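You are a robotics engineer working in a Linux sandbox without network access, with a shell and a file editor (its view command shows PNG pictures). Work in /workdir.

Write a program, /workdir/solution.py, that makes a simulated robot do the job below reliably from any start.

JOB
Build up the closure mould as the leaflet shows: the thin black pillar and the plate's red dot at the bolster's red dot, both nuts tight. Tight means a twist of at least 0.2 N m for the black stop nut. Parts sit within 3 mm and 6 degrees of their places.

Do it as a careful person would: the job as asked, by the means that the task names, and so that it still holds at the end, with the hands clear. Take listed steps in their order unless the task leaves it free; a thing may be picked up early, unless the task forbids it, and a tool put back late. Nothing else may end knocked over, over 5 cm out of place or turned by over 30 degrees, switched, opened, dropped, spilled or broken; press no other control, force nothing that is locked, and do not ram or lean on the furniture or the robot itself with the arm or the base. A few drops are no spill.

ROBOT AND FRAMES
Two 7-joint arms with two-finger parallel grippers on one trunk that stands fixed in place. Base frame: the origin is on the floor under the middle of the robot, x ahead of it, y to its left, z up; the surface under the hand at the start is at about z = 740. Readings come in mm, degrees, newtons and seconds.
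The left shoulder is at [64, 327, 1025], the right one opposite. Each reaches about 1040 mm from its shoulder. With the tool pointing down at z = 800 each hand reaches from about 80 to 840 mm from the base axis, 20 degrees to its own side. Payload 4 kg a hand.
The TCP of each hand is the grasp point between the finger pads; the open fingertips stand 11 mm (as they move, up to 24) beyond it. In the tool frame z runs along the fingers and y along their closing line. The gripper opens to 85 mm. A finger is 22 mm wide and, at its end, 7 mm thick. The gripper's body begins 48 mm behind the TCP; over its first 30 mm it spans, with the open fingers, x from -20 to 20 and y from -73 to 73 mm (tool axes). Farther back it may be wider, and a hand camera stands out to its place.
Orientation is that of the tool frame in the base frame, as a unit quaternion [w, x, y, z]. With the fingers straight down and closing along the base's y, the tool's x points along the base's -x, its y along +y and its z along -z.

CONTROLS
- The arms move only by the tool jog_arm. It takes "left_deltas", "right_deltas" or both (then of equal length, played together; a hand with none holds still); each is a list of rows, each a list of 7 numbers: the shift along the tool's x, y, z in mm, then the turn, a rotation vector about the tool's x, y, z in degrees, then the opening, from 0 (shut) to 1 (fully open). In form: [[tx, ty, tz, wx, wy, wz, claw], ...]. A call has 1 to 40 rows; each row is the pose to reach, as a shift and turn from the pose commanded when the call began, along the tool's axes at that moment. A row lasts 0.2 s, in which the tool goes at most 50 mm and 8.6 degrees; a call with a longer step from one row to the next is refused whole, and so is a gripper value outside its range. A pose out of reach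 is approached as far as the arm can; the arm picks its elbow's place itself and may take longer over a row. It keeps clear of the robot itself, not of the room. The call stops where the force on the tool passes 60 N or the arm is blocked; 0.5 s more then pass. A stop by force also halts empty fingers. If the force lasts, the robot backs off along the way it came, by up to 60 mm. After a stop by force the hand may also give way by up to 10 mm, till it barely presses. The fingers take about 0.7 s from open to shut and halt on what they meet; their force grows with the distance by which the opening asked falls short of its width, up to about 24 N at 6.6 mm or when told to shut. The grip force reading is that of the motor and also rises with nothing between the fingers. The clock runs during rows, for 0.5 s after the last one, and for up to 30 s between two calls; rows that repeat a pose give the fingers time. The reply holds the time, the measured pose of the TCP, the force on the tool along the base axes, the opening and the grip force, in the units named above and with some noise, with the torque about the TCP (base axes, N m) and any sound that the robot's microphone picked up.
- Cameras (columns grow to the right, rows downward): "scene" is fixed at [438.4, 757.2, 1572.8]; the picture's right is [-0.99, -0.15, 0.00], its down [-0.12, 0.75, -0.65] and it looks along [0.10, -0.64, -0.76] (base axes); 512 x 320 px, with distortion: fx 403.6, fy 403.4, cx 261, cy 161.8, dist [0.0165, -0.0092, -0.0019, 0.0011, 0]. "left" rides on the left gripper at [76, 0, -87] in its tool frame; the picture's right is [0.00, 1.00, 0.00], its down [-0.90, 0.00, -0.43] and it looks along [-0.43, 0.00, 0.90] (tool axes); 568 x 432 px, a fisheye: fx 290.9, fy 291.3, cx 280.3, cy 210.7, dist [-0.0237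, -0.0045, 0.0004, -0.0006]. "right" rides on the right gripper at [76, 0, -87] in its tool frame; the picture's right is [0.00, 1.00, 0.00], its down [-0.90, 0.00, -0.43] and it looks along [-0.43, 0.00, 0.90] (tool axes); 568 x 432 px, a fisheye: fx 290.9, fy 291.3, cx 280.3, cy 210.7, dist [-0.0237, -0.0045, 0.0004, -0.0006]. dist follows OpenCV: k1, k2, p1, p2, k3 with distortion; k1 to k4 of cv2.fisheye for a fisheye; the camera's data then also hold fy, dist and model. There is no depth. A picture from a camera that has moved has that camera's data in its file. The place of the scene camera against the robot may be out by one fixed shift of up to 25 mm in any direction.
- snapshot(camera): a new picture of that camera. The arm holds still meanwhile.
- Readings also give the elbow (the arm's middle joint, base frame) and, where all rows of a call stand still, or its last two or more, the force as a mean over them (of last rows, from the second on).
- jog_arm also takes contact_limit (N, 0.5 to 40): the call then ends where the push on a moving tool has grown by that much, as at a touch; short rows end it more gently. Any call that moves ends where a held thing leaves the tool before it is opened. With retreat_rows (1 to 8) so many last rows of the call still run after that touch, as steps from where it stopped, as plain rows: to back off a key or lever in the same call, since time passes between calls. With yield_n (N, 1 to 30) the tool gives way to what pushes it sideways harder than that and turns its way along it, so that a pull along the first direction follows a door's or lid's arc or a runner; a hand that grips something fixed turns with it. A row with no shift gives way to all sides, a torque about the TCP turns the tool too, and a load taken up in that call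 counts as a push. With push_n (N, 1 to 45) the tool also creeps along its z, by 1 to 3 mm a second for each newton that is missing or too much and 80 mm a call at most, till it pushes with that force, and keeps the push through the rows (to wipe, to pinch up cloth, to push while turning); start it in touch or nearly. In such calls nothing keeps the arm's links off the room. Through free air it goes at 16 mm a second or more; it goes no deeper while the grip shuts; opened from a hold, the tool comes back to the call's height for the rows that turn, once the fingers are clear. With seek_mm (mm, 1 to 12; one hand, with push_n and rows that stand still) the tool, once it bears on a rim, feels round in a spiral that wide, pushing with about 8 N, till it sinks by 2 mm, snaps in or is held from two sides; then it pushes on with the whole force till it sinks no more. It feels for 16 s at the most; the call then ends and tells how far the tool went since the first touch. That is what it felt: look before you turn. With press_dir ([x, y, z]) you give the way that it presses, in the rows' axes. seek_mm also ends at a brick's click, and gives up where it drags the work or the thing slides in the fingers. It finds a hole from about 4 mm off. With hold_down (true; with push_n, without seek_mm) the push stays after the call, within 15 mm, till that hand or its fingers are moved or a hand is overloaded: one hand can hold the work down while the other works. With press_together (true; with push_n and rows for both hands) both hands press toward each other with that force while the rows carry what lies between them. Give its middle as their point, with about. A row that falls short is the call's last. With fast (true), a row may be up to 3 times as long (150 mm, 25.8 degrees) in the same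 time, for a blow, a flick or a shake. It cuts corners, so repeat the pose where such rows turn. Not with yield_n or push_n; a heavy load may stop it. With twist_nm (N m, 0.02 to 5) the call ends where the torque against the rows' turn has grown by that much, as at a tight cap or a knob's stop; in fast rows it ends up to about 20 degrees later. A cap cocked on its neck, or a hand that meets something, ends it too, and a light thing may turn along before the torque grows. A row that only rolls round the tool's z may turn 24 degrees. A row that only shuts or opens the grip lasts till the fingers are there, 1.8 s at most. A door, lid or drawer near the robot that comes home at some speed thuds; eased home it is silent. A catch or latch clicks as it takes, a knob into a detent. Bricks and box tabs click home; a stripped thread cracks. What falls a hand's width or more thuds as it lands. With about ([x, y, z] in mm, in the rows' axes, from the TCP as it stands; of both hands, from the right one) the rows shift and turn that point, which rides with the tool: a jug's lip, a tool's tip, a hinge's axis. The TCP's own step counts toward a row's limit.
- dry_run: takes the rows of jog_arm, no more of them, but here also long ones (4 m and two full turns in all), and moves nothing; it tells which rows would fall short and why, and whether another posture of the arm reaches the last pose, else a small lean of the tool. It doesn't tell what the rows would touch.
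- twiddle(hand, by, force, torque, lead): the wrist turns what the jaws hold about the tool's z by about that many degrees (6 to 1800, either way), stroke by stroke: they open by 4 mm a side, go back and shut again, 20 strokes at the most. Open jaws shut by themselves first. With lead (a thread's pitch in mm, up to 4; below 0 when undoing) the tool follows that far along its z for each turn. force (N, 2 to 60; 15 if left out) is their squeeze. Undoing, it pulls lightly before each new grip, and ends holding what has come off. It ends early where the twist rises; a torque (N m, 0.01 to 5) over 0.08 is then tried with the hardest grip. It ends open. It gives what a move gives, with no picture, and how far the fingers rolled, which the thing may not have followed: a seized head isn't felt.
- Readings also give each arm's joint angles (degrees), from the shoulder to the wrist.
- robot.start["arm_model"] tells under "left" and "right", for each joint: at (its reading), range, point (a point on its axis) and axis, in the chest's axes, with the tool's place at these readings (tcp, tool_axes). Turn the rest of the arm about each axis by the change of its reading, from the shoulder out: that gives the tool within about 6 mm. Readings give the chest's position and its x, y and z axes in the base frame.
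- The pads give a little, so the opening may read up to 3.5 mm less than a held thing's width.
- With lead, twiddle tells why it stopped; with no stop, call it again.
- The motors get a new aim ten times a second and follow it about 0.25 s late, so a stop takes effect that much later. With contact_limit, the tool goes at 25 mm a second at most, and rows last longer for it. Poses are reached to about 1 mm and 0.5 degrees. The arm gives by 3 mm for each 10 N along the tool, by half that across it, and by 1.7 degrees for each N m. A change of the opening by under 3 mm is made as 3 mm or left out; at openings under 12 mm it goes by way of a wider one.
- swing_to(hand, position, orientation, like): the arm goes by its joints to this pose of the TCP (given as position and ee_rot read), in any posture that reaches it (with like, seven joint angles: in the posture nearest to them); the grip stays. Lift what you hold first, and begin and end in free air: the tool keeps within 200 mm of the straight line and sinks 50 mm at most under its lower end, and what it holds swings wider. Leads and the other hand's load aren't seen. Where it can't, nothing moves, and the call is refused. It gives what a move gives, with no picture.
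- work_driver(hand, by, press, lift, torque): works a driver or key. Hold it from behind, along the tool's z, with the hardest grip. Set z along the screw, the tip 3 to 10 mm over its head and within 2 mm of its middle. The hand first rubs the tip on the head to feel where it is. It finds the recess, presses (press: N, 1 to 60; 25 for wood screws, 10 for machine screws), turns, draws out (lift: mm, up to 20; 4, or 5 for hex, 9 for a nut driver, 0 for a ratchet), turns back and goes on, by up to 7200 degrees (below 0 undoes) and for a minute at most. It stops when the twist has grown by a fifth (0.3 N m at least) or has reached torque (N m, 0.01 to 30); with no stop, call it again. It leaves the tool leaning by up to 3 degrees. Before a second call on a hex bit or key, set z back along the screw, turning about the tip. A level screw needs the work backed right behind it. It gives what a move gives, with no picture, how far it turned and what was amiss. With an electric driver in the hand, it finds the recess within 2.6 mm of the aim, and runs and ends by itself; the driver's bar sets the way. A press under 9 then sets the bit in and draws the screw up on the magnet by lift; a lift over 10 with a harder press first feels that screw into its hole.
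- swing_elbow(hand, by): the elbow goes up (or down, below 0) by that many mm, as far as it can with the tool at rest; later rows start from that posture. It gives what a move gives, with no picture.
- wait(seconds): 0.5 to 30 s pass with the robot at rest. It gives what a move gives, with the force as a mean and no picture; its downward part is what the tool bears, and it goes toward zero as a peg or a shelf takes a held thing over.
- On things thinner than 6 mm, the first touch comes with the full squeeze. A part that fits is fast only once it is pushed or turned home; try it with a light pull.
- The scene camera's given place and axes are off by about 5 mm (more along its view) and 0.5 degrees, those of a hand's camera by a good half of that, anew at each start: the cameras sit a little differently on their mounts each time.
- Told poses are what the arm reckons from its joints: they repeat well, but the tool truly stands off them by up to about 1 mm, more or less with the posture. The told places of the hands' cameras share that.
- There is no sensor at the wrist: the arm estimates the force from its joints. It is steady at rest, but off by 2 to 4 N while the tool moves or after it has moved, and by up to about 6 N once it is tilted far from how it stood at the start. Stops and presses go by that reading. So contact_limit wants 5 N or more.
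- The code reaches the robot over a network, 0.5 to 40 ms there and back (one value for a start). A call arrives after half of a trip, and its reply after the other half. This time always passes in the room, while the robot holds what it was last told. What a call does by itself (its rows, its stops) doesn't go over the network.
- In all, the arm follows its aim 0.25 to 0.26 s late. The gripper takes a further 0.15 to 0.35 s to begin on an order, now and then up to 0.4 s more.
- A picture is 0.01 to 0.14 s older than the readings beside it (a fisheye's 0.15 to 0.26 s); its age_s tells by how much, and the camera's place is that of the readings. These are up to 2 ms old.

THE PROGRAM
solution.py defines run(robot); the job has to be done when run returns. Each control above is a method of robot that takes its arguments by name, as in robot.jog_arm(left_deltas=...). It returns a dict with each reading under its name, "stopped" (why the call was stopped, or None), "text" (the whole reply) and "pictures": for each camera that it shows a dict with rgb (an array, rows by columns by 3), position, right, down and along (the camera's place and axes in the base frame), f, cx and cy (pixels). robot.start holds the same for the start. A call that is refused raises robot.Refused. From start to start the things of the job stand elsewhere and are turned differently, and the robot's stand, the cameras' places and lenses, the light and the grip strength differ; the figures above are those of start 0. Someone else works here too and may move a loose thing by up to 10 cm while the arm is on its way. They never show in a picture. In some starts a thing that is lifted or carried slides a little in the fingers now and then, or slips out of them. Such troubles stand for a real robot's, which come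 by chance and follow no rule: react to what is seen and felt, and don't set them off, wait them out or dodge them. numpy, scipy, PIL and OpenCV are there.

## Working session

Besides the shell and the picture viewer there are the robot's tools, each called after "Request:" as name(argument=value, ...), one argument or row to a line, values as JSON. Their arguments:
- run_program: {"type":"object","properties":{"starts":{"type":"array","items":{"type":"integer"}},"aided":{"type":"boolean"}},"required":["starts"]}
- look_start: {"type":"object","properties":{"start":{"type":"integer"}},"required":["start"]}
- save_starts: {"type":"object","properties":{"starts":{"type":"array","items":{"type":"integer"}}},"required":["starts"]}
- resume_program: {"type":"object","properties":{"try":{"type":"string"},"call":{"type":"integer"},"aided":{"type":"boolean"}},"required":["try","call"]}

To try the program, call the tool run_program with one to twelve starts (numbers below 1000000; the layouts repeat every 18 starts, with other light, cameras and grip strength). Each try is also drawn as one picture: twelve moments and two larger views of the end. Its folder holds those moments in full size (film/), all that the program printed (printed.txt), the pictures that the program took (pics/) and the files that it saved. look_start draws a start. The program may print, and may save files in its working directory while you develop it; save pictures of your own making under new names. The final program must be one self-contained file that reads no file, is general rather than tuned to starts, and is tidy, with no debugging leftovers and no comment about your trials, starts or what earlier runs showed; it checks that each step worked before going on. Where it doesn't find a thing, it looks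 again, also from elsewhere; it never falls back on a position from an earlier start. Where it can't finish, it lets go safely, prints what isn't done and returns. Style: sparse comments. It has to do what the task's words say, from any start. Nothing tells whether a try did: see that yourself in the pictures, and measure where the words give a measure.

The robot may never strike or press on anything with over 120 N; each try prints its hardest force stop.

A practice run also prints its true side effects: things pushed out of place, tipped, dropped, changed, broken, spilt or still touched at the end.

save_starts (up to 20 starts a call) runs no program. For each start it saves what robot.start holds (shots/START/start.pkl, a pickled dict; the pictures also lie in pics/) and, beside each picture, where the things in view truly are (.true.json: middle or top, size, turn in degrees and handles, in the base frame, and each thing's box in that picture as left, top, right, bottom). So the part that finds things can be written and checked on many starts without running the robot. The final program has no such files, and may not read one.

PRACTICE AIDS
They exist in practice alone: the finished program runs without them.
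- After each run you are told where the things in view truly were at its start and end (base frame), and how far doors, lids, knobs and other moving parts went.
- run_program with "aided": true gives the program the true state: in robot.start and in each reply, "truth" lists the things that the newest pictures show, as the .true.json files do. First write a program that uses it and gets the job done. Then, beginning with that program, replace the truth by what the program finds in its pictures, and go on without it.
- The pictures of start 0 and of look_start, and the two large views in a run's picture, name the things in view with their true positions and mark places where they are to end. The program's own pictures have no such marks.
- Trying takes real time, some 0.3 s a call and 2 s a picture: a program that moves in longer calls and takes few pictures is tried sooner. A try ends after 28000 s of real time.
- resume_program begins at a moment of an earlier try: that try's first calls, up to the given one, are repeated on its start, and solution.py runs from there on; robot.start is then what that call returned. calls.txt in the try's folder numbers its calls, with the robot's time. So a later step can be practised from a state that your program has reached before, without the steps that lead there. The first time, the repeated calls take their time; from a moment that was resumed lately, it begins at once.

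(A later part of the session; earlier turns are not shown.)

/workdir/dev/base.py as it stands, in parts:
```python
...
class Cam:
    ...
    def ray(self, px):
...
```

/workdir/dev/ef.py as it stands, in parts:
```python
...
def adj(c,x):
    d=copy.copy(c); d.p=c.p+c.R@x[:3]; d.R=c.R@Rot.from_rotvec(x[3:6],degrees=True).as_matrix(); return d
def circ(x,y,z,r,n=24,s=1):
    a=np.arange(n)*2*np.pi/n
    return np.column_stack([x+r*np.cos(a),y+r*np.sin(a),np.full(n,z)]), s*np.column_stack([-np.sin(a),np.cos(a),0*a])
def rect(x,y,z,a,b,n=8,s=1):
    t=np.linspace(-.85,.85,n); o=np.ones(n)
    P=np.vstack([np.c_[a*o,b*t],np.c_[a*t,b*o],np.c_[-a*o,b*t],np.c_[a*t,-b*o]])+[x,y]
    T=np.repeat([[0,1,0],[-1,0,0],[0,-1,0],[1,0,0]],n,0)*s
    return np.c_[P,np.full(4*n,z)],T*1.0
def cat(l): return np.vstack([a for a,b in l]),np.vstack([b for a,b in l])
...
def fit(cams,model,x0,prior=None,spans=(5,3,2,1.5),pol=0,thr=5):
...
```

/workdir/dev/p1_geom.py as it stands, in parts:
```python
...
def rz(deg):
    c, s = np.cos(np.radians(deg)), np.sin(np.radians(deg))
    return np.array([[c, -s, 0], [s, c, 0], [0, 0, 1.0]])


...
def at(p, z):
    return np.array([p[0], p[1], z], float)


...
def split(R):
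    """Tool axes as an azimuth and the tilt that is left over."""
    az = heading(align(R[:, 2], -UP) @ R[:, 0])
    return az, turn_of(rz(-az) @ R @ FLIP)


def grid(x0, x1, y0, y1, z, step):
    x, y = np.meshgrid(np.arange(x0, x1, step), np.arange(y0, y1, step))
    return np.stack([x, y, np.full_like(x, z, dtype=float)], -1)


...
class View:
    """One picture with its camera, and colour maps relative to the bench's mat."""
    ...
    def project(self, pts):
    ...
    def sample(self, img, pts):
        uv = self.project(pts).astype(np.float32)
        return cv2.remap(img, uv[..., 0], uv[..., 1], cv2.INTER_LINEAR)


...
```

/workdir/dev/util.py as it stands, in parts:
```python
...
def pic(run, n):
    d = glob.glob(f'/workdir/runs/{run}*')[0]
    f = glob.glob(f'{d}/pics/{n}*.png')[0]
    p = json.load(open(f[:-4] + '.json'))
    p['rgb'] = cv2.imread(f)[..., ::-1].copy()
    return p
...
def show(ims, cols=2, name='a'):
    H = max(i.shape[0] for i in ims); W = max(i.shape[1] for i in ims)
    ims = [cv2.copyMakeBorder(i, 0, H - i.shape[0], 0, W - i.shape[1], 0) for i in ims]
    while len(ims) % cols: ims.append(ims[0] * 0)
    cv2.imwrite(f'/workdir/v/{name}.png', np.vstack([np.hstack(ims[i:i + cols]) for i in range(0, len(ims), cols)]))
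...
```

Request:
run_program(
  starts=[0,2,3,9,11,16],
  aided=true,
)

```text
start 0: the program ran to its end; ended at 36 s after 16 calls; force stops 0; side effects: none; picture: runs/006_start0/film.png
truly, at the start (base frame, mm): thin black pillar middle [724.0, 302.0, 787.0], turned -77.0 degrees; die spring middle [546.0, -18.0, 752.0], turned -125.0 degrees; guide pillar middle [736.0, 252.0, 787.0], turned -77.0 degrees; die spring middle [680.0, -108.0, 752.0], turned -93.0 degrees; guide pillar middle [700.0, 404.0, 787.0], turned -77.0 degrees; die spring middle [541.0, -183.0, 752.0], turned -7.0 degrees; guide pillar middle [712.0, 353.0, 787.0], turned -77.0 degrees; die spring middle [502.0, -135.0, 752.0], turned 88.0 degrees; mould core middle [517.0, 424.0, 776.0], turned -164.0 degrees; stripper ring middle [470.0, -53.0, 748.0], turned -132.0 degrees; mould core middle [493.0, 120.0, 776.0], turned 88.0 degrees; stripper ring middle [583.0, -104.0, 748.0], turned 17.0 degrees; mould core middle [631.0, 244.0, 776.0], turned -170.0 degrees; stripper ring middle [606.0, -168.0, 748.0], turned -112.0 degrees; mould core middle [730.0, 37.0, 776.0], turned -62.0 degrees; stripper ring middle [603.0, -359.0, 748.0], turned 4.0 degrees
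truly, at the end (base frame, mm): thin black pillar middle [724.0, 302.0, 787.0], turned -77.0 degrees; die spring middle [546.0, -18.0, 752.0], turned -125.0 degrees; guide pillar middle [736.0, 252.0, 787.0], turned -77.0 degrees; die spring middle [680.0, -108.0, 752.0], turned -93.0 degrees; guide pillar middle [700.0, 404.0, 787.0], turned -77.0 degrees; die spring middle [541.0, -183.0, 752.0], turned -7.0 degrees; guide pillar middle [712.0, 353.0, 787.0], turned -77.0 degrees; die spring middle [502.0, -135.0, 752.0], turned 88.0 degrees; mould core middle [517.0, 424.0, 776.0], turned -164.0 degrees; stripper ring middle [470.0, -53.0, 748.0], turned -132.0 degrees; mould core middle [493.0, 120.0, 776.0], turned 88.0 degrees; stripper ring middle [583.0, -104.0, 748.0], turned 17.0 degrees; mould core middle [631.0, 244.0, 776.0], turned -170.0 degrees; stripper ring middle [606.0, -168.0, 748.0], turned -112.0 degrees; mould core middle [730.0, 37.0, 776.0], turned -62.0 degrees; stripper ring middle [603.0, -359.0, 748.0], turned 4.0 degrees

start 2: the program ran to its end; ended at 35 s after 16 calls; force stops 0; side effects: none; picture: runs/006_start2/film.png
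truly, at the start (base frame, mm): thin black pillar middle [736.0, 275.0, 787.0], turned -82.0 degrees; die spring middle [552.0, -23.0, 752.0], turned 164.0 degrees; guide pillar middle [743.0, 224.0, 787.0], turned -82.0 degrees; die spring middle [595.0, -187.0, 752.0], turned -49.0 degrees; guide pillar middle [722.0, 378.0, 787.0], turned -82.0 degrees; die spring middle [969.0, -234.0, 752.0], turned -19.0 degrees; guide pillar middle [729.0, 327.0, 787.0], turned -82.0 degrees; die spring middle [675.0, -466.0, 752.0], turned -11.0 degrees; mould core middle [573.0, 441.0, 776.0], turned 17.0 degrees; stripper ring middle [623.0, -320.0, 748.0], turned 129.0 degrees; mould core middle [635.0, 163.0, 776.0], turned -142.0 degrees; stripper ring middle [618.0, -402.0, 748.0], turned 49.0 degrees; mould core middle [804.0, 53.0, 776.0], turned 165.0 degrees; stripper ring middle [643.0, -252.0, 748.0], turned -127.0 degrees; mould core middle [604.0, 20.0, 776.0], turned 40.0 degrees; stripper ring middle [578.0, -240.0, 748.0], turned -92.0 degrees
truly, at the end (base frame, mm): thin black pillar middle [736.0, 275.0, 787.0], turned -82.0 degrees; die spring middle [552.0, -23.0, 752.0], turned 164.0 degrees; guide pillar middle [743.0, 224.0, 787.0], turned -82.0 degrees; die spring middle [595.0, -187.0, 752.0], turned -49.0 degrees; guide pillar middle [722.0, 378.0, 787.0], turned -82.0 degrees; die spring middle [969.0, -234.0, 752.0], turned -19.0 degrees; guide pillar middle [729.0, 327.0, 787.0], turned -82.0 degrees; die spring middle [675.0, -466.0, 752.0], turned -11.0 degrees; mould core middle [573.0, 441.0, 776.0], turned 17.0 degrees; stripper ring middle [623.0, -320.0, 748.0], turned 129.0 degrees; mould core middle [635.0, 163.0, 776.0], turned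 -142.0 degrees; stripper ring middle [618.0, -402.0, 748.0], turned 49.0 degrees; mould core middle [804.0, 53.0, 776.0], turned 165.0 degrees; stripper ring middle [643.0, -252.0, 748.0], turned -127.0 degrees; mould core middle [604.0, 20.0, 776.0], turned 40.0 degrees; stripper ring middle [578.0, -240.0, 748.0], turned -92.0 degrees

start 3: the program ran to its end; ended at 29 s after 16 calls; force stops 0; side effects: none; picture: runs/006_start3/film.png
truly, at the start (base frame, mm): thin black pillar middle [654.0, -363.0, 787.0], turned -123.0 degrees; die spring middle [373.0, -449.0, 752.0], turned 162.0 degrees; guide pillar middle [626.0, -407.0, 787.0], turned -123.0 degrees; die spring middle [163.0, -867.0, 752.0], turned 165.0 degrees; guide pillar middle [711.0, -276.0, 787.0], turned -123.0 degrees; die spring middle [173.0, -683.0, 752.0], turned -56.0 degrees; guide pillar middle [682.0, -319.0, 787.0], turned -123.0 degrees; die spring middle [238.0, -632.0, 752.0], turned 100.0 degrees; mould core middle [660.0, -518.0, 776.0], turned 52.0 degrees; stripper ring middle [293.0, -478.0, 748.0], turned -13.0 degrees; mould core middle [588.0, -577.0, 776.0], turned 170.0 degrees; stripper ring middle [108.0, -666.0, 748.0], turned -164.0 degrees; mould core middle [469.0, -377.0, 776.0], turned -80.0 degrees; stripper ring middle [136.0, -738.0, 748.0], turned -34.0 degrees; mould core middle [690.0, -90.0, 776.0], turned 33.0 degrees; stripper ring middle [312.0, -581.0, 748.0], turned 100.0 degrees
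truly, at the end (base frame, mm): thin black pillar middle [654.0, -363.0, 787.0], turned -123.0 degrees; die spring middle [373.0, -449.0, 752.0], turned 162.0 degrees; guide pillar middle [626.0, -407.0, 787.0], turned -123.0 degrees; die spring middle [163.0, -867.0, 752.0], turned 165.0 degrees; guide pillar middle [711.0, -276.0, 787.0], turned -123.0 degrees; die spring middle [173.0, -683.0, 752.0], turned -56.0 degrees; guide pillar middle [682.0, -319.0, 787.0], turned -123.0 degrees; die spring middle [238.0, -632.0, 752.0], turned 100.0 degrees; mould core middle [660.0, -518.0, 776.0], turned 52.0 degrees; stripper ring middle [293.0, -478.0, 748.0], turned -13.0 degrees; mould core middle [588.0, -577.0, 776.0], turned 170.0 degrees; stripper ring middle [108.0, -666.0, 748.0], turned -164.0 degrees; mould core middle [469.0, -377.0, 776.0], turned -80.0 degrees; stripper ring middle [136.0, -738.0, 748.0], turned -34.0 degrees; mould core middle [690.0, -90.0, 776.0], turned 33.0 degrees; stripper ring middle [312.0, -581.0, 748.0], turned 100.0 degrees

start 9: the program ran to its end; ended at 32 s after 16 calls; force stops 0; side effects: none; picture: runs/006_start9/film.png
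truly, at the start (base frame, mm): thin black pillar middle [437.0, 686.0, 787.0], turned -27.0 degrees; die spring middle [764.0, 94.0, 752.0], turned 111.0 degrees; guide pillar middle [483.0, 662.0, 787.0], turned -27.0 degrees; die spring middle [767.0, 395.0, 752.0], turned -47.0 degrees; guide pillar middle [344.0, 733.0, 787.0], turned -27.0 degrees; die spring middle [754.0, 243.0, 752.0], turned -50.0 degrees; guide pillar middle [391.0, 709.0, 787.0], turned -27.0 degrees; die spring middle [710.0, 310.0, 752.0], turned -167.0 degrees; mould core middle [309.0, 514.0, 776.0], turned -104.0 degrees; stripper ring middle [587.0, 267.0, 748.0], turned -92.0 degrees; mould core middle [298.0, 619.0, 776.0], turned -132.0 degrees; stripper ring middle [869.0, 238.0, 748.0], turned -104.0 degrees; mould core middle [502.0, 548.0, 776.0], turned 18.0 degrees; stripper ring middle [705.0, 155.0, 748.0], turned 121.0 degrees; mould core middle [757.0, 489.0, 776.0], turned -22.0 degrees; stripper ring middle [816.0, 70.0, 748.0], turned 125.0 degrees
truly, at the end (base frame, mm): thin black pillar middle [437.0, 686.0, 787.0], turned -27.0 degrees; die spring middle [764.0, 94.0, 752.0], turned 111.0 degrees; guide pillar middle [483.0, 662.0, 787.0], turned -27.0 degrees; die spring middle [767.0, 395.0, 752.0], turned -47.0 degrees; guide pillar middle [344.0, 733.0, 787.0], turned -27.0 degrees; die spring middle [754.0, 243.0, 752.0], turned -50.0 degrees; guide pillar middle [391.0, 709.0, 787.0], turned -27.0 degrees; die spring middle [710.0, 310.0, 752.0], turned -167.0 degrees; mould core middle [309.0, 514.0, 776.0], turned -104.0 degrees; stripper ring middle [587.0, 267.0, 748.0], turned -92.0 degrees; mould core middle [298.0, 619.0, 776.0], turned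 -132.0 degrees; stripper ring middle [869.0, 238.0, 748.0], turned -104.0 degrees; mould core middle [502.0, 548.0, 776.0], turned 18.0 degrees; stripper ring middle [705.0, 155.0, 748.0], turned 121.0 degrees; mould core middle [757.0, 489.0, 776.0], turned -22.0 degrees; stripper ring middle [816.0, 70.0, 748.0], turned 125.0 degrees

start 11: the program ran to its end; ended at 34 s after 16 calls; force stops 0; side effects: none; picture: runs/006_start11/film.png
truly, at the start (base frame, mm): thin black pillar middle [614.0, 163.0, 787.0], turned -87.0 degrees; die spring middle [649.0, -18.0, 752.0], turned -92.0 degrees; guide pillar middle [617.0, 111.0, 787.0], turned -87.0 degrees; die spring middle [495.0, -429.0, 752.0], turned 136.0 degrees; guide pillar middle [610.0, 267.0, 787.0], turned -87.0 degrees; die spring middle [429.0, -316.0, 752.0], turned -119.0 degrees; guide pillar middle [612.0, 215.0, 787.0], turned -87.0 degrees; die spring middle [653.0, -83.0, 752.0], turned -31.0 degrees; mould core middle [453.0, 415.0, 776.0], turned -98.0 degrees; stripper ring middle [394.0, -65.0, 748.0], turned -171.0 degrees; mould core middle [753.0, 266.0, 776.0], turned -68.0 degrees; stripper ring middle [504.0, -305.0, 748.0], turned 62.0 degrees; mould core middle [535.0, 315.0, 776.0], turned -23.0 degrees; stripper ring middle [614.0, -269.0, 748.0], turned -168.0 degrees; mould core middle [424.0, -137.0, 776.0], turned 48.0 degrees; stripper ring middle [428.0, -258.0, 748.0], turned 179.0 degrees
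truly, at the end (base frame, mm): thin black pillar middle [614.0, 163.0, 787.0], turned -87.0 degrees; die spring middle [649.0, -18.0, 752.0], turned -92.0 degrees; guide pillar middle [617.0, 111.0, 787.0], turned -87.0 degrees; die spring middle [495.0, -429.0, 752.0], turned 136.0 degrees; guide pillar middle [610.0, 267.0, 787.0], turned -87.0 degrees; die spring middle [429.0, -316.0, 752.0], turned -119.0 degrees; guide pillar middle [612.0, 215.0, 787.0], turned -87.0 degrees; die spring middle [653.0, -83.0, 752.0], turned -31.0 degrees; mould core middle [453.0, 415.0, 776.0], turned -98.0 degrees; stripper ring middle [394.0, -65.0, 748.0], turned -171.0 degrees; mould core middle [753.0, 266.0, 776.0], turned -68.0 degrees; stripper ring middle [504.0, -305.0, 748.0], turned 62.0 degrees; mould core middle [535.0, 315.0, 776.0], turned -23.0 degrees; stripper ring middle [614.0, -269.0, 748.0], turned -168.0 degrees; mould core middle [424.0, -137.0, 776.0], turned 48.0 degrees; stripper ring middle [428.0, -258.0, 748.0], turned 179.0 degrees

start 16: the program ran to its end; ended at 36 s after 16 calls; force stops 0; side effects: none; picture: runs/006_start16/film.png
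truly, at the start (base frame, mm): thin black pillar middle [654.0, 171.0, 787.0], turned -106.0 degrees; die spring middle [659.0, -213.0, 752.0], turned -173.0 degrees; guide pillar middle [639.0, 121.0, 787.0], turned -106.0 degrees; die spring middle [677.0, -297.0, 752.0], turned 17.0 degrees; guide pillar middle [683.0, 271.0, 787.0], turned -106.0 degrees; die spring middle [562.0, -282.0, 752.0], turned 82.0 degrees; guide pillar middle [669.0, 221.0, 787.0], turned -106.0 degrees; die spring middle [441.0, -370.0, 752.0], turned -61.0 degrees; mould core middle [556.0, 214.0, 776.0], turned 43.0 degrees; stripper ring middle [459.0, -35.0, 748.0], turned 84.0 degrees; mould core middle [844.0, 125.0, 776.0], turned -178.0 degrees; stripper ring middle [497.0, -138.0, 748.0], turned 21.0 degrees; mould core middle [435.0, -108.0, 776.0], turned 127.0 degrees; stripper ring middle [426.0, -177.0, 748.0], turned -6.0 degrees; mould core middle [581.0, 369.0, 776.0], turned -155.0 degrees; stripper ring middle [468.0, -513.0, 748.0], turned 161.0 degrees
truly, at the end (base frame, mm): thin black pillar middle [654.0, 171.0, 787.0], turned -106.0 degrees; die spring middle [659.0, -213.0, 752.0], turned -173.0 degrees; guide pillar middle [639.0, 121.0, 787.0], turned -106.0 degrees; die spring middle [677.0, -297.0, 752.0], turned 17.0 degrees; guide pillar middle [683.0, 271.0, 787.0], turned -106.0 degrees; die spring middle [562.0, -282.0, 752.0], turned 82.0 degrees; guide pillar middle [669.0, 221.0, 787.0], turned -106.0 degrees; die spring middle [441.0, -370.0, 752.0], turned -61.0 degrees; mould core middle [556.0, 214.0, 776.0], turned 43.0 degrees; stripper ring middle [459.0, -35.0, 748.0], turned 84.0 degrees; mould core middle [844.0, 125.0, 776.0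], turned -178.0 degrees; stripper ring middle [497.0, -138.0, 748.0], turned 21.0 degrees; mould core middle [435.0, -108.0, 776.0], turned 127.0 degrees; stripper ring middle [426.0, -177.0, 748.0], turned -6.0 degrees; mould core middle [581.0, 369.0, 776.0], turned -155.0 degrees; stripper ring middle [468.0, -513.0, 748.0], turned 161.0 degrees
```

```bash
cd /workdir; ls runs/006_start0; cat runs/006_start{2,3,9}/log.txt | cut -c1-120
```

```text
calls.txt
film
film.png
log.txt
pics
printed.txt
solution.py
left 7.8 [-56.7  16.5  -3.   80.7   1.   82.9  -0.6] None [ 309.7  679.9 1079.8]
right 15.5 [-52.9  16.3   3.8  80.9  -1.   82.9   0.9] None [ 303.5 -684.2 1080.1]
left 450 0.0 [-29.8  23.8 -21.8  91.    5.1  42.1   9.3] None [ 0.9  0.9 -0. ] 0.0 ['stopped', 'text', 'taken', 'truth',
left 270 0.0 [ -2.4  21.5 -15.8  93.4  15.4  41.9 -19.7] None [-0.3  1.   0.4] 0.0 ['stopped', 'text', 'taken', 'truth',
left 90 0.0 [ 21.9  29.1 -13.2  81.1  24.7  51.4 -43.8] None [ 0.2 -0.5 -0.6] 0.0 ['stopped', 'text', 'taken', 'truth', 
right -450 0.0 [-30.6  21.7 -18.7  93.5   1.5  41.1  13. ] None [-0.6  2.   0.6] 0.0 ['stopped', 'text', 'taken', 'truth
right -270 0.0 [ -4.5  20.2 -15.3  95.2  14.1  41.6 -18.8] None [ 0.  -1.3  0.1] 0.0 ['stopped', 'text', 'taken', 'truth
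right -90 0.0 [ 21.6  27.2 -11.2  84.1  23.8  49.7 -43.8] None [-0.9  1.  -1.1] 0.0 ['stopped', 'text', 'taken', 'truth'
left 7.5 [-32.3  16.1   0.8  81.   -0.4  82.8   0.7] None [ 422.2  561.1 1080.6]
right 13.2 [-76.5  16.2   1.7  81.   -0.6  82.7   0.6] None [ 153.1 -749.6 1080. ]
right -450 0.0 [-108.5    8.5  -14.   110.5  -23.    47.    63.7] None [-0.1 -0.2  0.2] 85.2 ['stopped', 'text', 'taken'
right -270 0.0 [-94.7  -7.3 -25.1 125.7 -20.7  39.3  37.7] None [ 0.2 -0.  -0. ] 85.2 ['stopped', 'text', 'taken', 'trut
right -90 0.0 [-99.8 -14.9 -63.4 123.4 -14.1  39.3  -1.7] None [-0.2  0.6  1.8] 85.2 ['stopped', 'text', 'taken', 'truth
right 90 0.0 [-116.7  -29.6  -95.1  107.1  -23.8   48.6  -17.5] None [-0.7 -1.   0.8] 85.2 ['stopped', 'text', 'taken', 
right 270 0.0 [-126.   -46.9 -106.    77.3  -31.3   65.9  -32.5] None [ 0.8 -0.4 -0.6] 85.2 ['stopped', 'text', 'taken',
right 450 0.02 [-141.9  -62.2 -111.5   28.7  -37.9   90.   -53. ] None [-0.8  1.   0.9] 85.2 ['stopped', 'text', 'taken'
left 8.0 [-74.8  16.2   4.   81.   -1.2  82.7   1.2] None [ 153.   750.  1079.6]
right 15.3 [-31.2  16.1   2.3  81.2  -0.8  82.5   0.8] None [ 422.4 -561.6 1079.6]
left 450 0.0 [-101.5   12.5  -13.   105.4  -20.2   46.3   56.4] None [ 0.5 -0.6  0.4] 0.0 ['stopped', 'text', 'taken', '
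left 270 0.0 [-84.   -0.5 -21.2 120.4 -12.6  36.6  26.5] None [-0.4 -0.5 -0.6] 0.0 ['stopped', 'text', 'taken', 'truth',
left 90 0.0 [-64.2   1.8 -41.2 118.5  17.1  37.9 -33.2] None [ 1.   0.6 -0.4] 0.0 ['stopped', 'text', 'taken', 'truth', 
left -90 0.0 [-27.9  17.9 -39.3 102.5  39.7  54.3 -75.2] None [0.2 1.8 0.6] 0.0 ['stopped', 'text', 'taken', 'truth', 'p
left -270 0.0 [ -3.1  37.2 -35.6  72.9  46.7  72.4 -84.1] None [-0.2 -0.4 -0. ] 0.0 ['stopped', 'text', 'taken', 'truth'
left -450 0.04 [ 16.8  57.7 -31.7  29.7  50.7  90.2 -75.4] None [-1.  -0.1 -0.2] 0.0 ['stopped', 'text', 'taken', 'truth
```

```bash
cd /workdir; ls runs/006_start2/pics | grep png | tr '\n' ' '; python3 - <<'EOF'
import sys; sys.path.insert(0,'dev')
from util import *
ims=[]
for r,idx in (('006_start2',(0,1,2,3,4,5)),('006_start3',(0,2,4))):
    fs=sorted(f for f in glob.glob(f'runs/{r}/pics/*.png') if '000_' not in f)
    ims+=[cv2.resize(cv2.imread(fs[i]),None,fx=.92,fy=.92,interpolation=cv2.INTER_AREA) for i in idx]
show(ims,3)
EOF
```

```text
000_left.png 000_right.png 000_scene.png 006_left.png 008_left.png 011_left.png 015_right.png 017_right.png 019_right.png 
```

View /workdir/v/a.png

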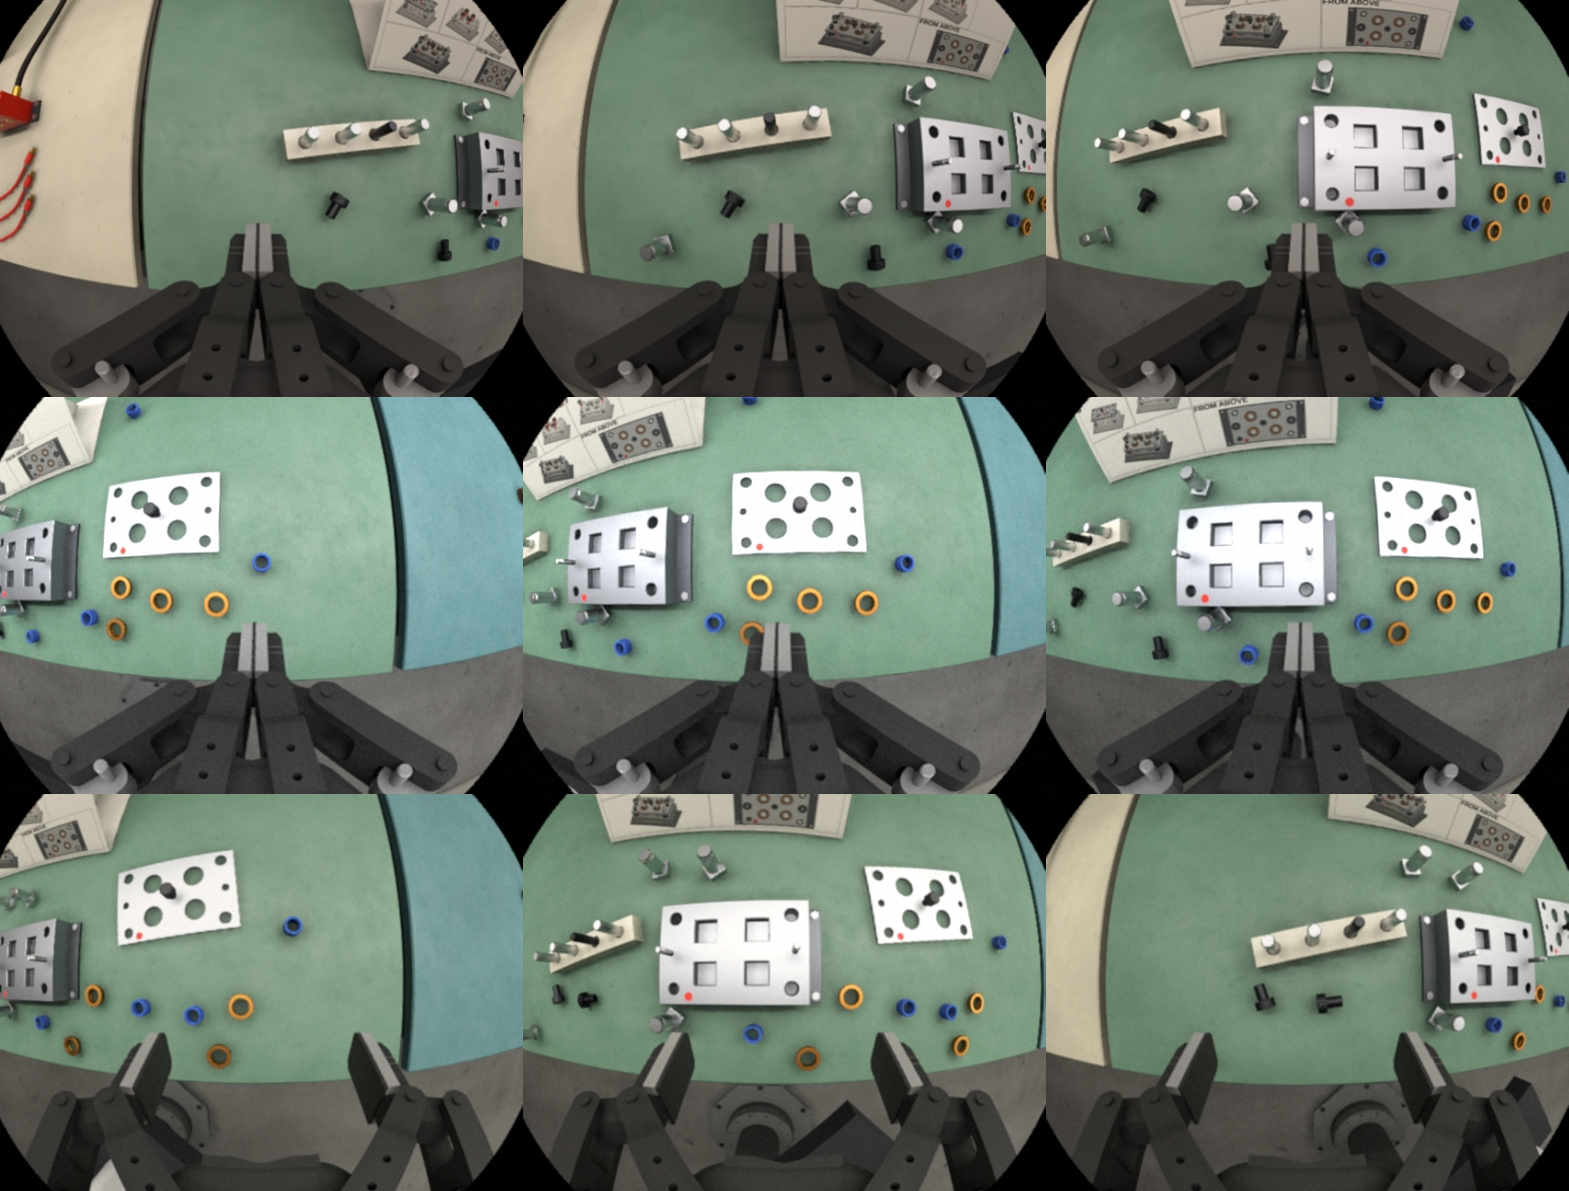

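```bash
cd /workdir; cat > dev/t2.py <<'EOF'
from util import *
from p1_geom import *
np.set_printoptions(suppress=True,precision=2,linewidth=200)
def truth(s):
    T={}
    for c in ['scene','left','right']:
        for t in json.load(open(f'/workdir/shots/{s%18}/pics/000_{c}.true.json'))['things']: T[tuple(t['centre'])]=t
    return list(T.values())
def views(r,first=False):
    d=glob.glob(f'/workdir/runs/{r}')[0]
    return [View(pic(r+'/',f.split('/')[-1][:-4])) if 0 else View(dict(json.load(open(f[:-4]+'.json')),rgb=cv2.imread(f)[...,::-1])) for f in sorted(glob.glob(d+'/pics/*.png')) if 'scene' not in f and (first or '000_' not in f)]
if __name__=='__main__':
  import collections
  S=collections.defaultdict(list)
  for s in (0,2,3,9,11,16):
    for v in views(f'006_start{s}'):
        log=np.log(cv2.GaussianBlur(v.rgb,(0,0),.8)+8)
        F=np.dstack([log[...,0]-log[...,1],log[...,2]-log[...,1],log.mean(2)])
        m=v.maps['mat']>.5; ref=np.median(F[m],0); F=F-ref
        S['ref'].append(ref[None]); S['mat'].append(F[m][::200])
        a=np.arange(12)*np.pi/6; c=np.c_[np.cos(a),np.sin(a),0*a]
        for t in truth(s):
            r,z={'die spring':(11,763),'stripper ring':(14.5,756),'mould core':(4,812),'guide pillar':(3,829),'thin black pillar':(2,829)}[t['name']]
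            P=at(t['centre'],z)+r*c; uv=v.project(P)
            if uv[0,1]<220 and uv[0,1]>20 and abs(uv[0,0]-280)<220: S[t['name']].append(np.median(v.sample(F,P[None])[0],0)[None])
  for k,l in S.items():
    l=np.vstack(l); print(k,len(l)); print(np.percentile(l,[2,15,50,85,98],axis=0).T)
  vs=views('006_start2')
  ims=[]
  for z in (740,776):
    P=grid(480,1080,-600,600,z,1)
    ims.append(np.mean([v.sample(v.rgb,P) for v in (vs[1],vs[2],vs[5])],0).transpose(1,0,2)[::-1,::-1,::-1].astype(np.uint8).copy())
  for im in ims:
    for x in range(0,1200,50):
      for y in range(0,600,50): cv2.circle(im,(x,y),1,(0,0,255),-1)
  show(ims,1)
EOF
python3 dev/t2.py
```

```text
ref 36
[[-0.25 -0.24 -0.22 -0.19 -0.17]
 [-0.17 -0.17 -0.12 -0.09 -0.09]
 [ 4.76  4.85  4.95  5.06  5.1 ]]
mat 19004
[[-0.04 -0.02  0.    0.02  0.08]
 [-0.03 -0.01  0.    0.01  0.04]
 [-0.48 -0.11 -0.    0.07  0.12]]
thin black pillar 21
[[ 0.08  0.12  0.18  0.2   0.2 ]
 [ 0.09  0.1   0.16  0.18  0.19]
 [-1.71 -1.   -0.39 -0.23 -0.21]]
guide pillar 53
[[ 0.05  0.17  0.19  0.22  0.23]
 [ 0.02  0.09  0.12  0.15  0.16]
 [-0.35  0.2   0.55  0.65  0.7 ]]
mould core 41
[[ 0.17  0.19  0.21  0.23  0.24]
 [ 0.09  0.11  0.13  0.16  0.16]
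 [-0.16  0.07  0.51  0.65  0.7 ]]
die spring 39
[[-0.21 -0.16 -0.11 -0.07 -0.03]
 [ 0.4   0.47  0.56  0.64  0.71]
 [-0.67 -0.53 -0.29 -0.19 -0.09]]
stripper ring 34
[[ 0.23  0.29  0.45  0.51  0.53]
 [-0.61 -0.48 -0.4  -0.27 -0.14]
 [-0.51 -0.16  0.04  0.19  0.39]]
```

```bash
cd /workdir; cat > dev/m4.py <<'EOF'
from ef import *
np.set_printoptions(suppress=True,precision=1,linewidth=200)
def tri(l):
    A=0;b=0
    for c,px in l:
        d=c.ray(np.array(px,float)); M=np.eye(3)-np.outer(d,d); A=A+M; b=b+M@c.p
    return np.linalg.solve(A,b)
sc=Cam(pickle.load(open('/workdir/shots/5/start.pkl','rb'))['pictures']['scene'])
def un(x,y,ox=0,oy=0): return [567-(x-ox)/1.4,431-(y-oy)/1.4]
a,b,c,d=[Cam(pic('003',n)) for n in ('010','006','013','017')]
BL=tri([(a,un(206,588)),(c,un(188,1090,0,605))]); BR=tri([(b,un(1315,595,795)),(d,un(1343,1097,795,605)),(c,un(767,1047,0,605))])
TR=tri([(a,un(752,176)),(b,un(1327,129,795))])
print(BL,BR,TR,np.linalg.norm(BL-BR),np.linalg.norm(TR-BR),np.degrees(np.arctan2(TR[2]-BR[2],np.linalg.norm((TR-BR)[:2]))))
cl=np.load('/workdir/dev/cal004b.npy')
cams=[Cam(pic('004',n)) for n in ('031','034','036','013','020')]
def model(x,c):
    l=[rect(0,0,0,x[4],x[5],20)]+[circ(k*52,0,x[6]-x[2],x[7],16) for k in(-1.5,.5,1.5)]
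    P,T=cat(l);R=rz(x[3]); return adj(c,cl[:6]),P@R.T+x[:3],T@R.T
x,f,_=fit(cams,model,[670,213,776,88,105,20,829,7],spans=(6,4,3,2)); print('rack',x,np.median(abs(f[f!=0])))
# nut
def sil(eye,segs):
    P=[];T=[]
    for s0,s1,r in segs:
        e=eye[1:]; D=np.linalg.norm(e); b=np.arctan2(e[1],e[0]); al=np.arccos(r/D)
        for sg in(-1,1):
            for s in np.linspace(s0,s1,9)[1:-1]: P.append([s,r*np.cos(b+sg*al),r*np.sin(b+sg*al)]);T.append([1,0,0])
    for s,r,o in ((segs[0][0],segs[0][2],-1),(segs[1][1],segs[1][2],1)):
        facing=(eye[0]-s)*o>0
        for p in np.linspace(-1.2,1.2,11)+b+(np.pi if facing else 0): P.append([s,r*np.cos(p),r*np.sin(p)]);T.append([0,-np.sin(p),np.cos(p)])
    s,r=segs[0][1],segs[0][2]
    facing=(eye[0]-s)>0
    for p in np.array([-1.4,-1.25,-1.1,1.1,1.25,1.4])+b+(np.pi if facing else 0): P.append([s,r*np.cos(p),r*np.sin(p)]);T.append([0,-np.sin(p),np.cos(p)])
    return np.array(P),np.array(T,float)
cams=[Cam(pic('004',n)) for n in ('041','043','046','048','051')]
def model(x,c):
    c=adj(c,cl[:6]); R=rz(x[3])@Rot.from_euler('y',x[4],degrees=True).as_matrix()
    P,T=sil((c.p-x[:3])@R,[(0,x[5],x[6]),(x[5],x[7],x[8])]); return c,P@R.T+x[:3],T@R.T
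x,f,_=fit(cams,model,[435,377,754,-97,0,13,14,34,7.5],spans=(10,8,6,4,3,2)); np.set_printoptions(precision=2); print('nut',x,np.median(abs(f[f!=0])))
cams=[Cam(pic('004',n)) for n in ('004','006','008','011','013','015','020','022','025','027','029')]
def model(x,c):
    P,T=cat([circ(a*x[0],0,x[1],x[2],16) for a in(-1,1)]);R=rz(cl[9]); return adj(c,cl[:6]),P@R.T+cl[6:9],T@R.T
x,f,_=fit(cams,model,[80,42,3.8],spans=(3,2,2)); print('stud',x,np.median(abs(f[f!=0])))
cams=[Cam(pic('004',n)) for n in ('031','034','036','038','020')]
def model(x,c):
    P,T=cat([circ(0,0,x[3],x[4],24),rect(0,0,x[5],x[6],x[6])]);R=rz(x[2]); return adj(c,cl[:6]),P@R.T+[x[0],x[1],740],T@R.T
x,f,_=fit(cams,model,[557,198,44,72,9.5,14,14],spans=(3,2,2)); print('core',x,np.median(abs(f[f!=0])))
EOF
python3 dev/m4.py
```

```text
[718.  253.7 750.4] [ 775.6 -159.   744.5] [ 922.4 -136.3 1006. ] 416.72104600094997 300.7551972099501 60.39646708751977
rack [670.1 212.9 770.5  87.9 105.3  20.3 829.4   6.7] 0.5205705017770244
nut [439.15 375.72 754.07 -96.49   0.94  11.27  13.85  33.72   7.77] 0.464379777850206
stud [80.22 42.82  3.24] 0.4208008498072845
core [557.31 198.99  42.35  73.43   9.1   16.71  13.33] 0.47743167094860156
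```

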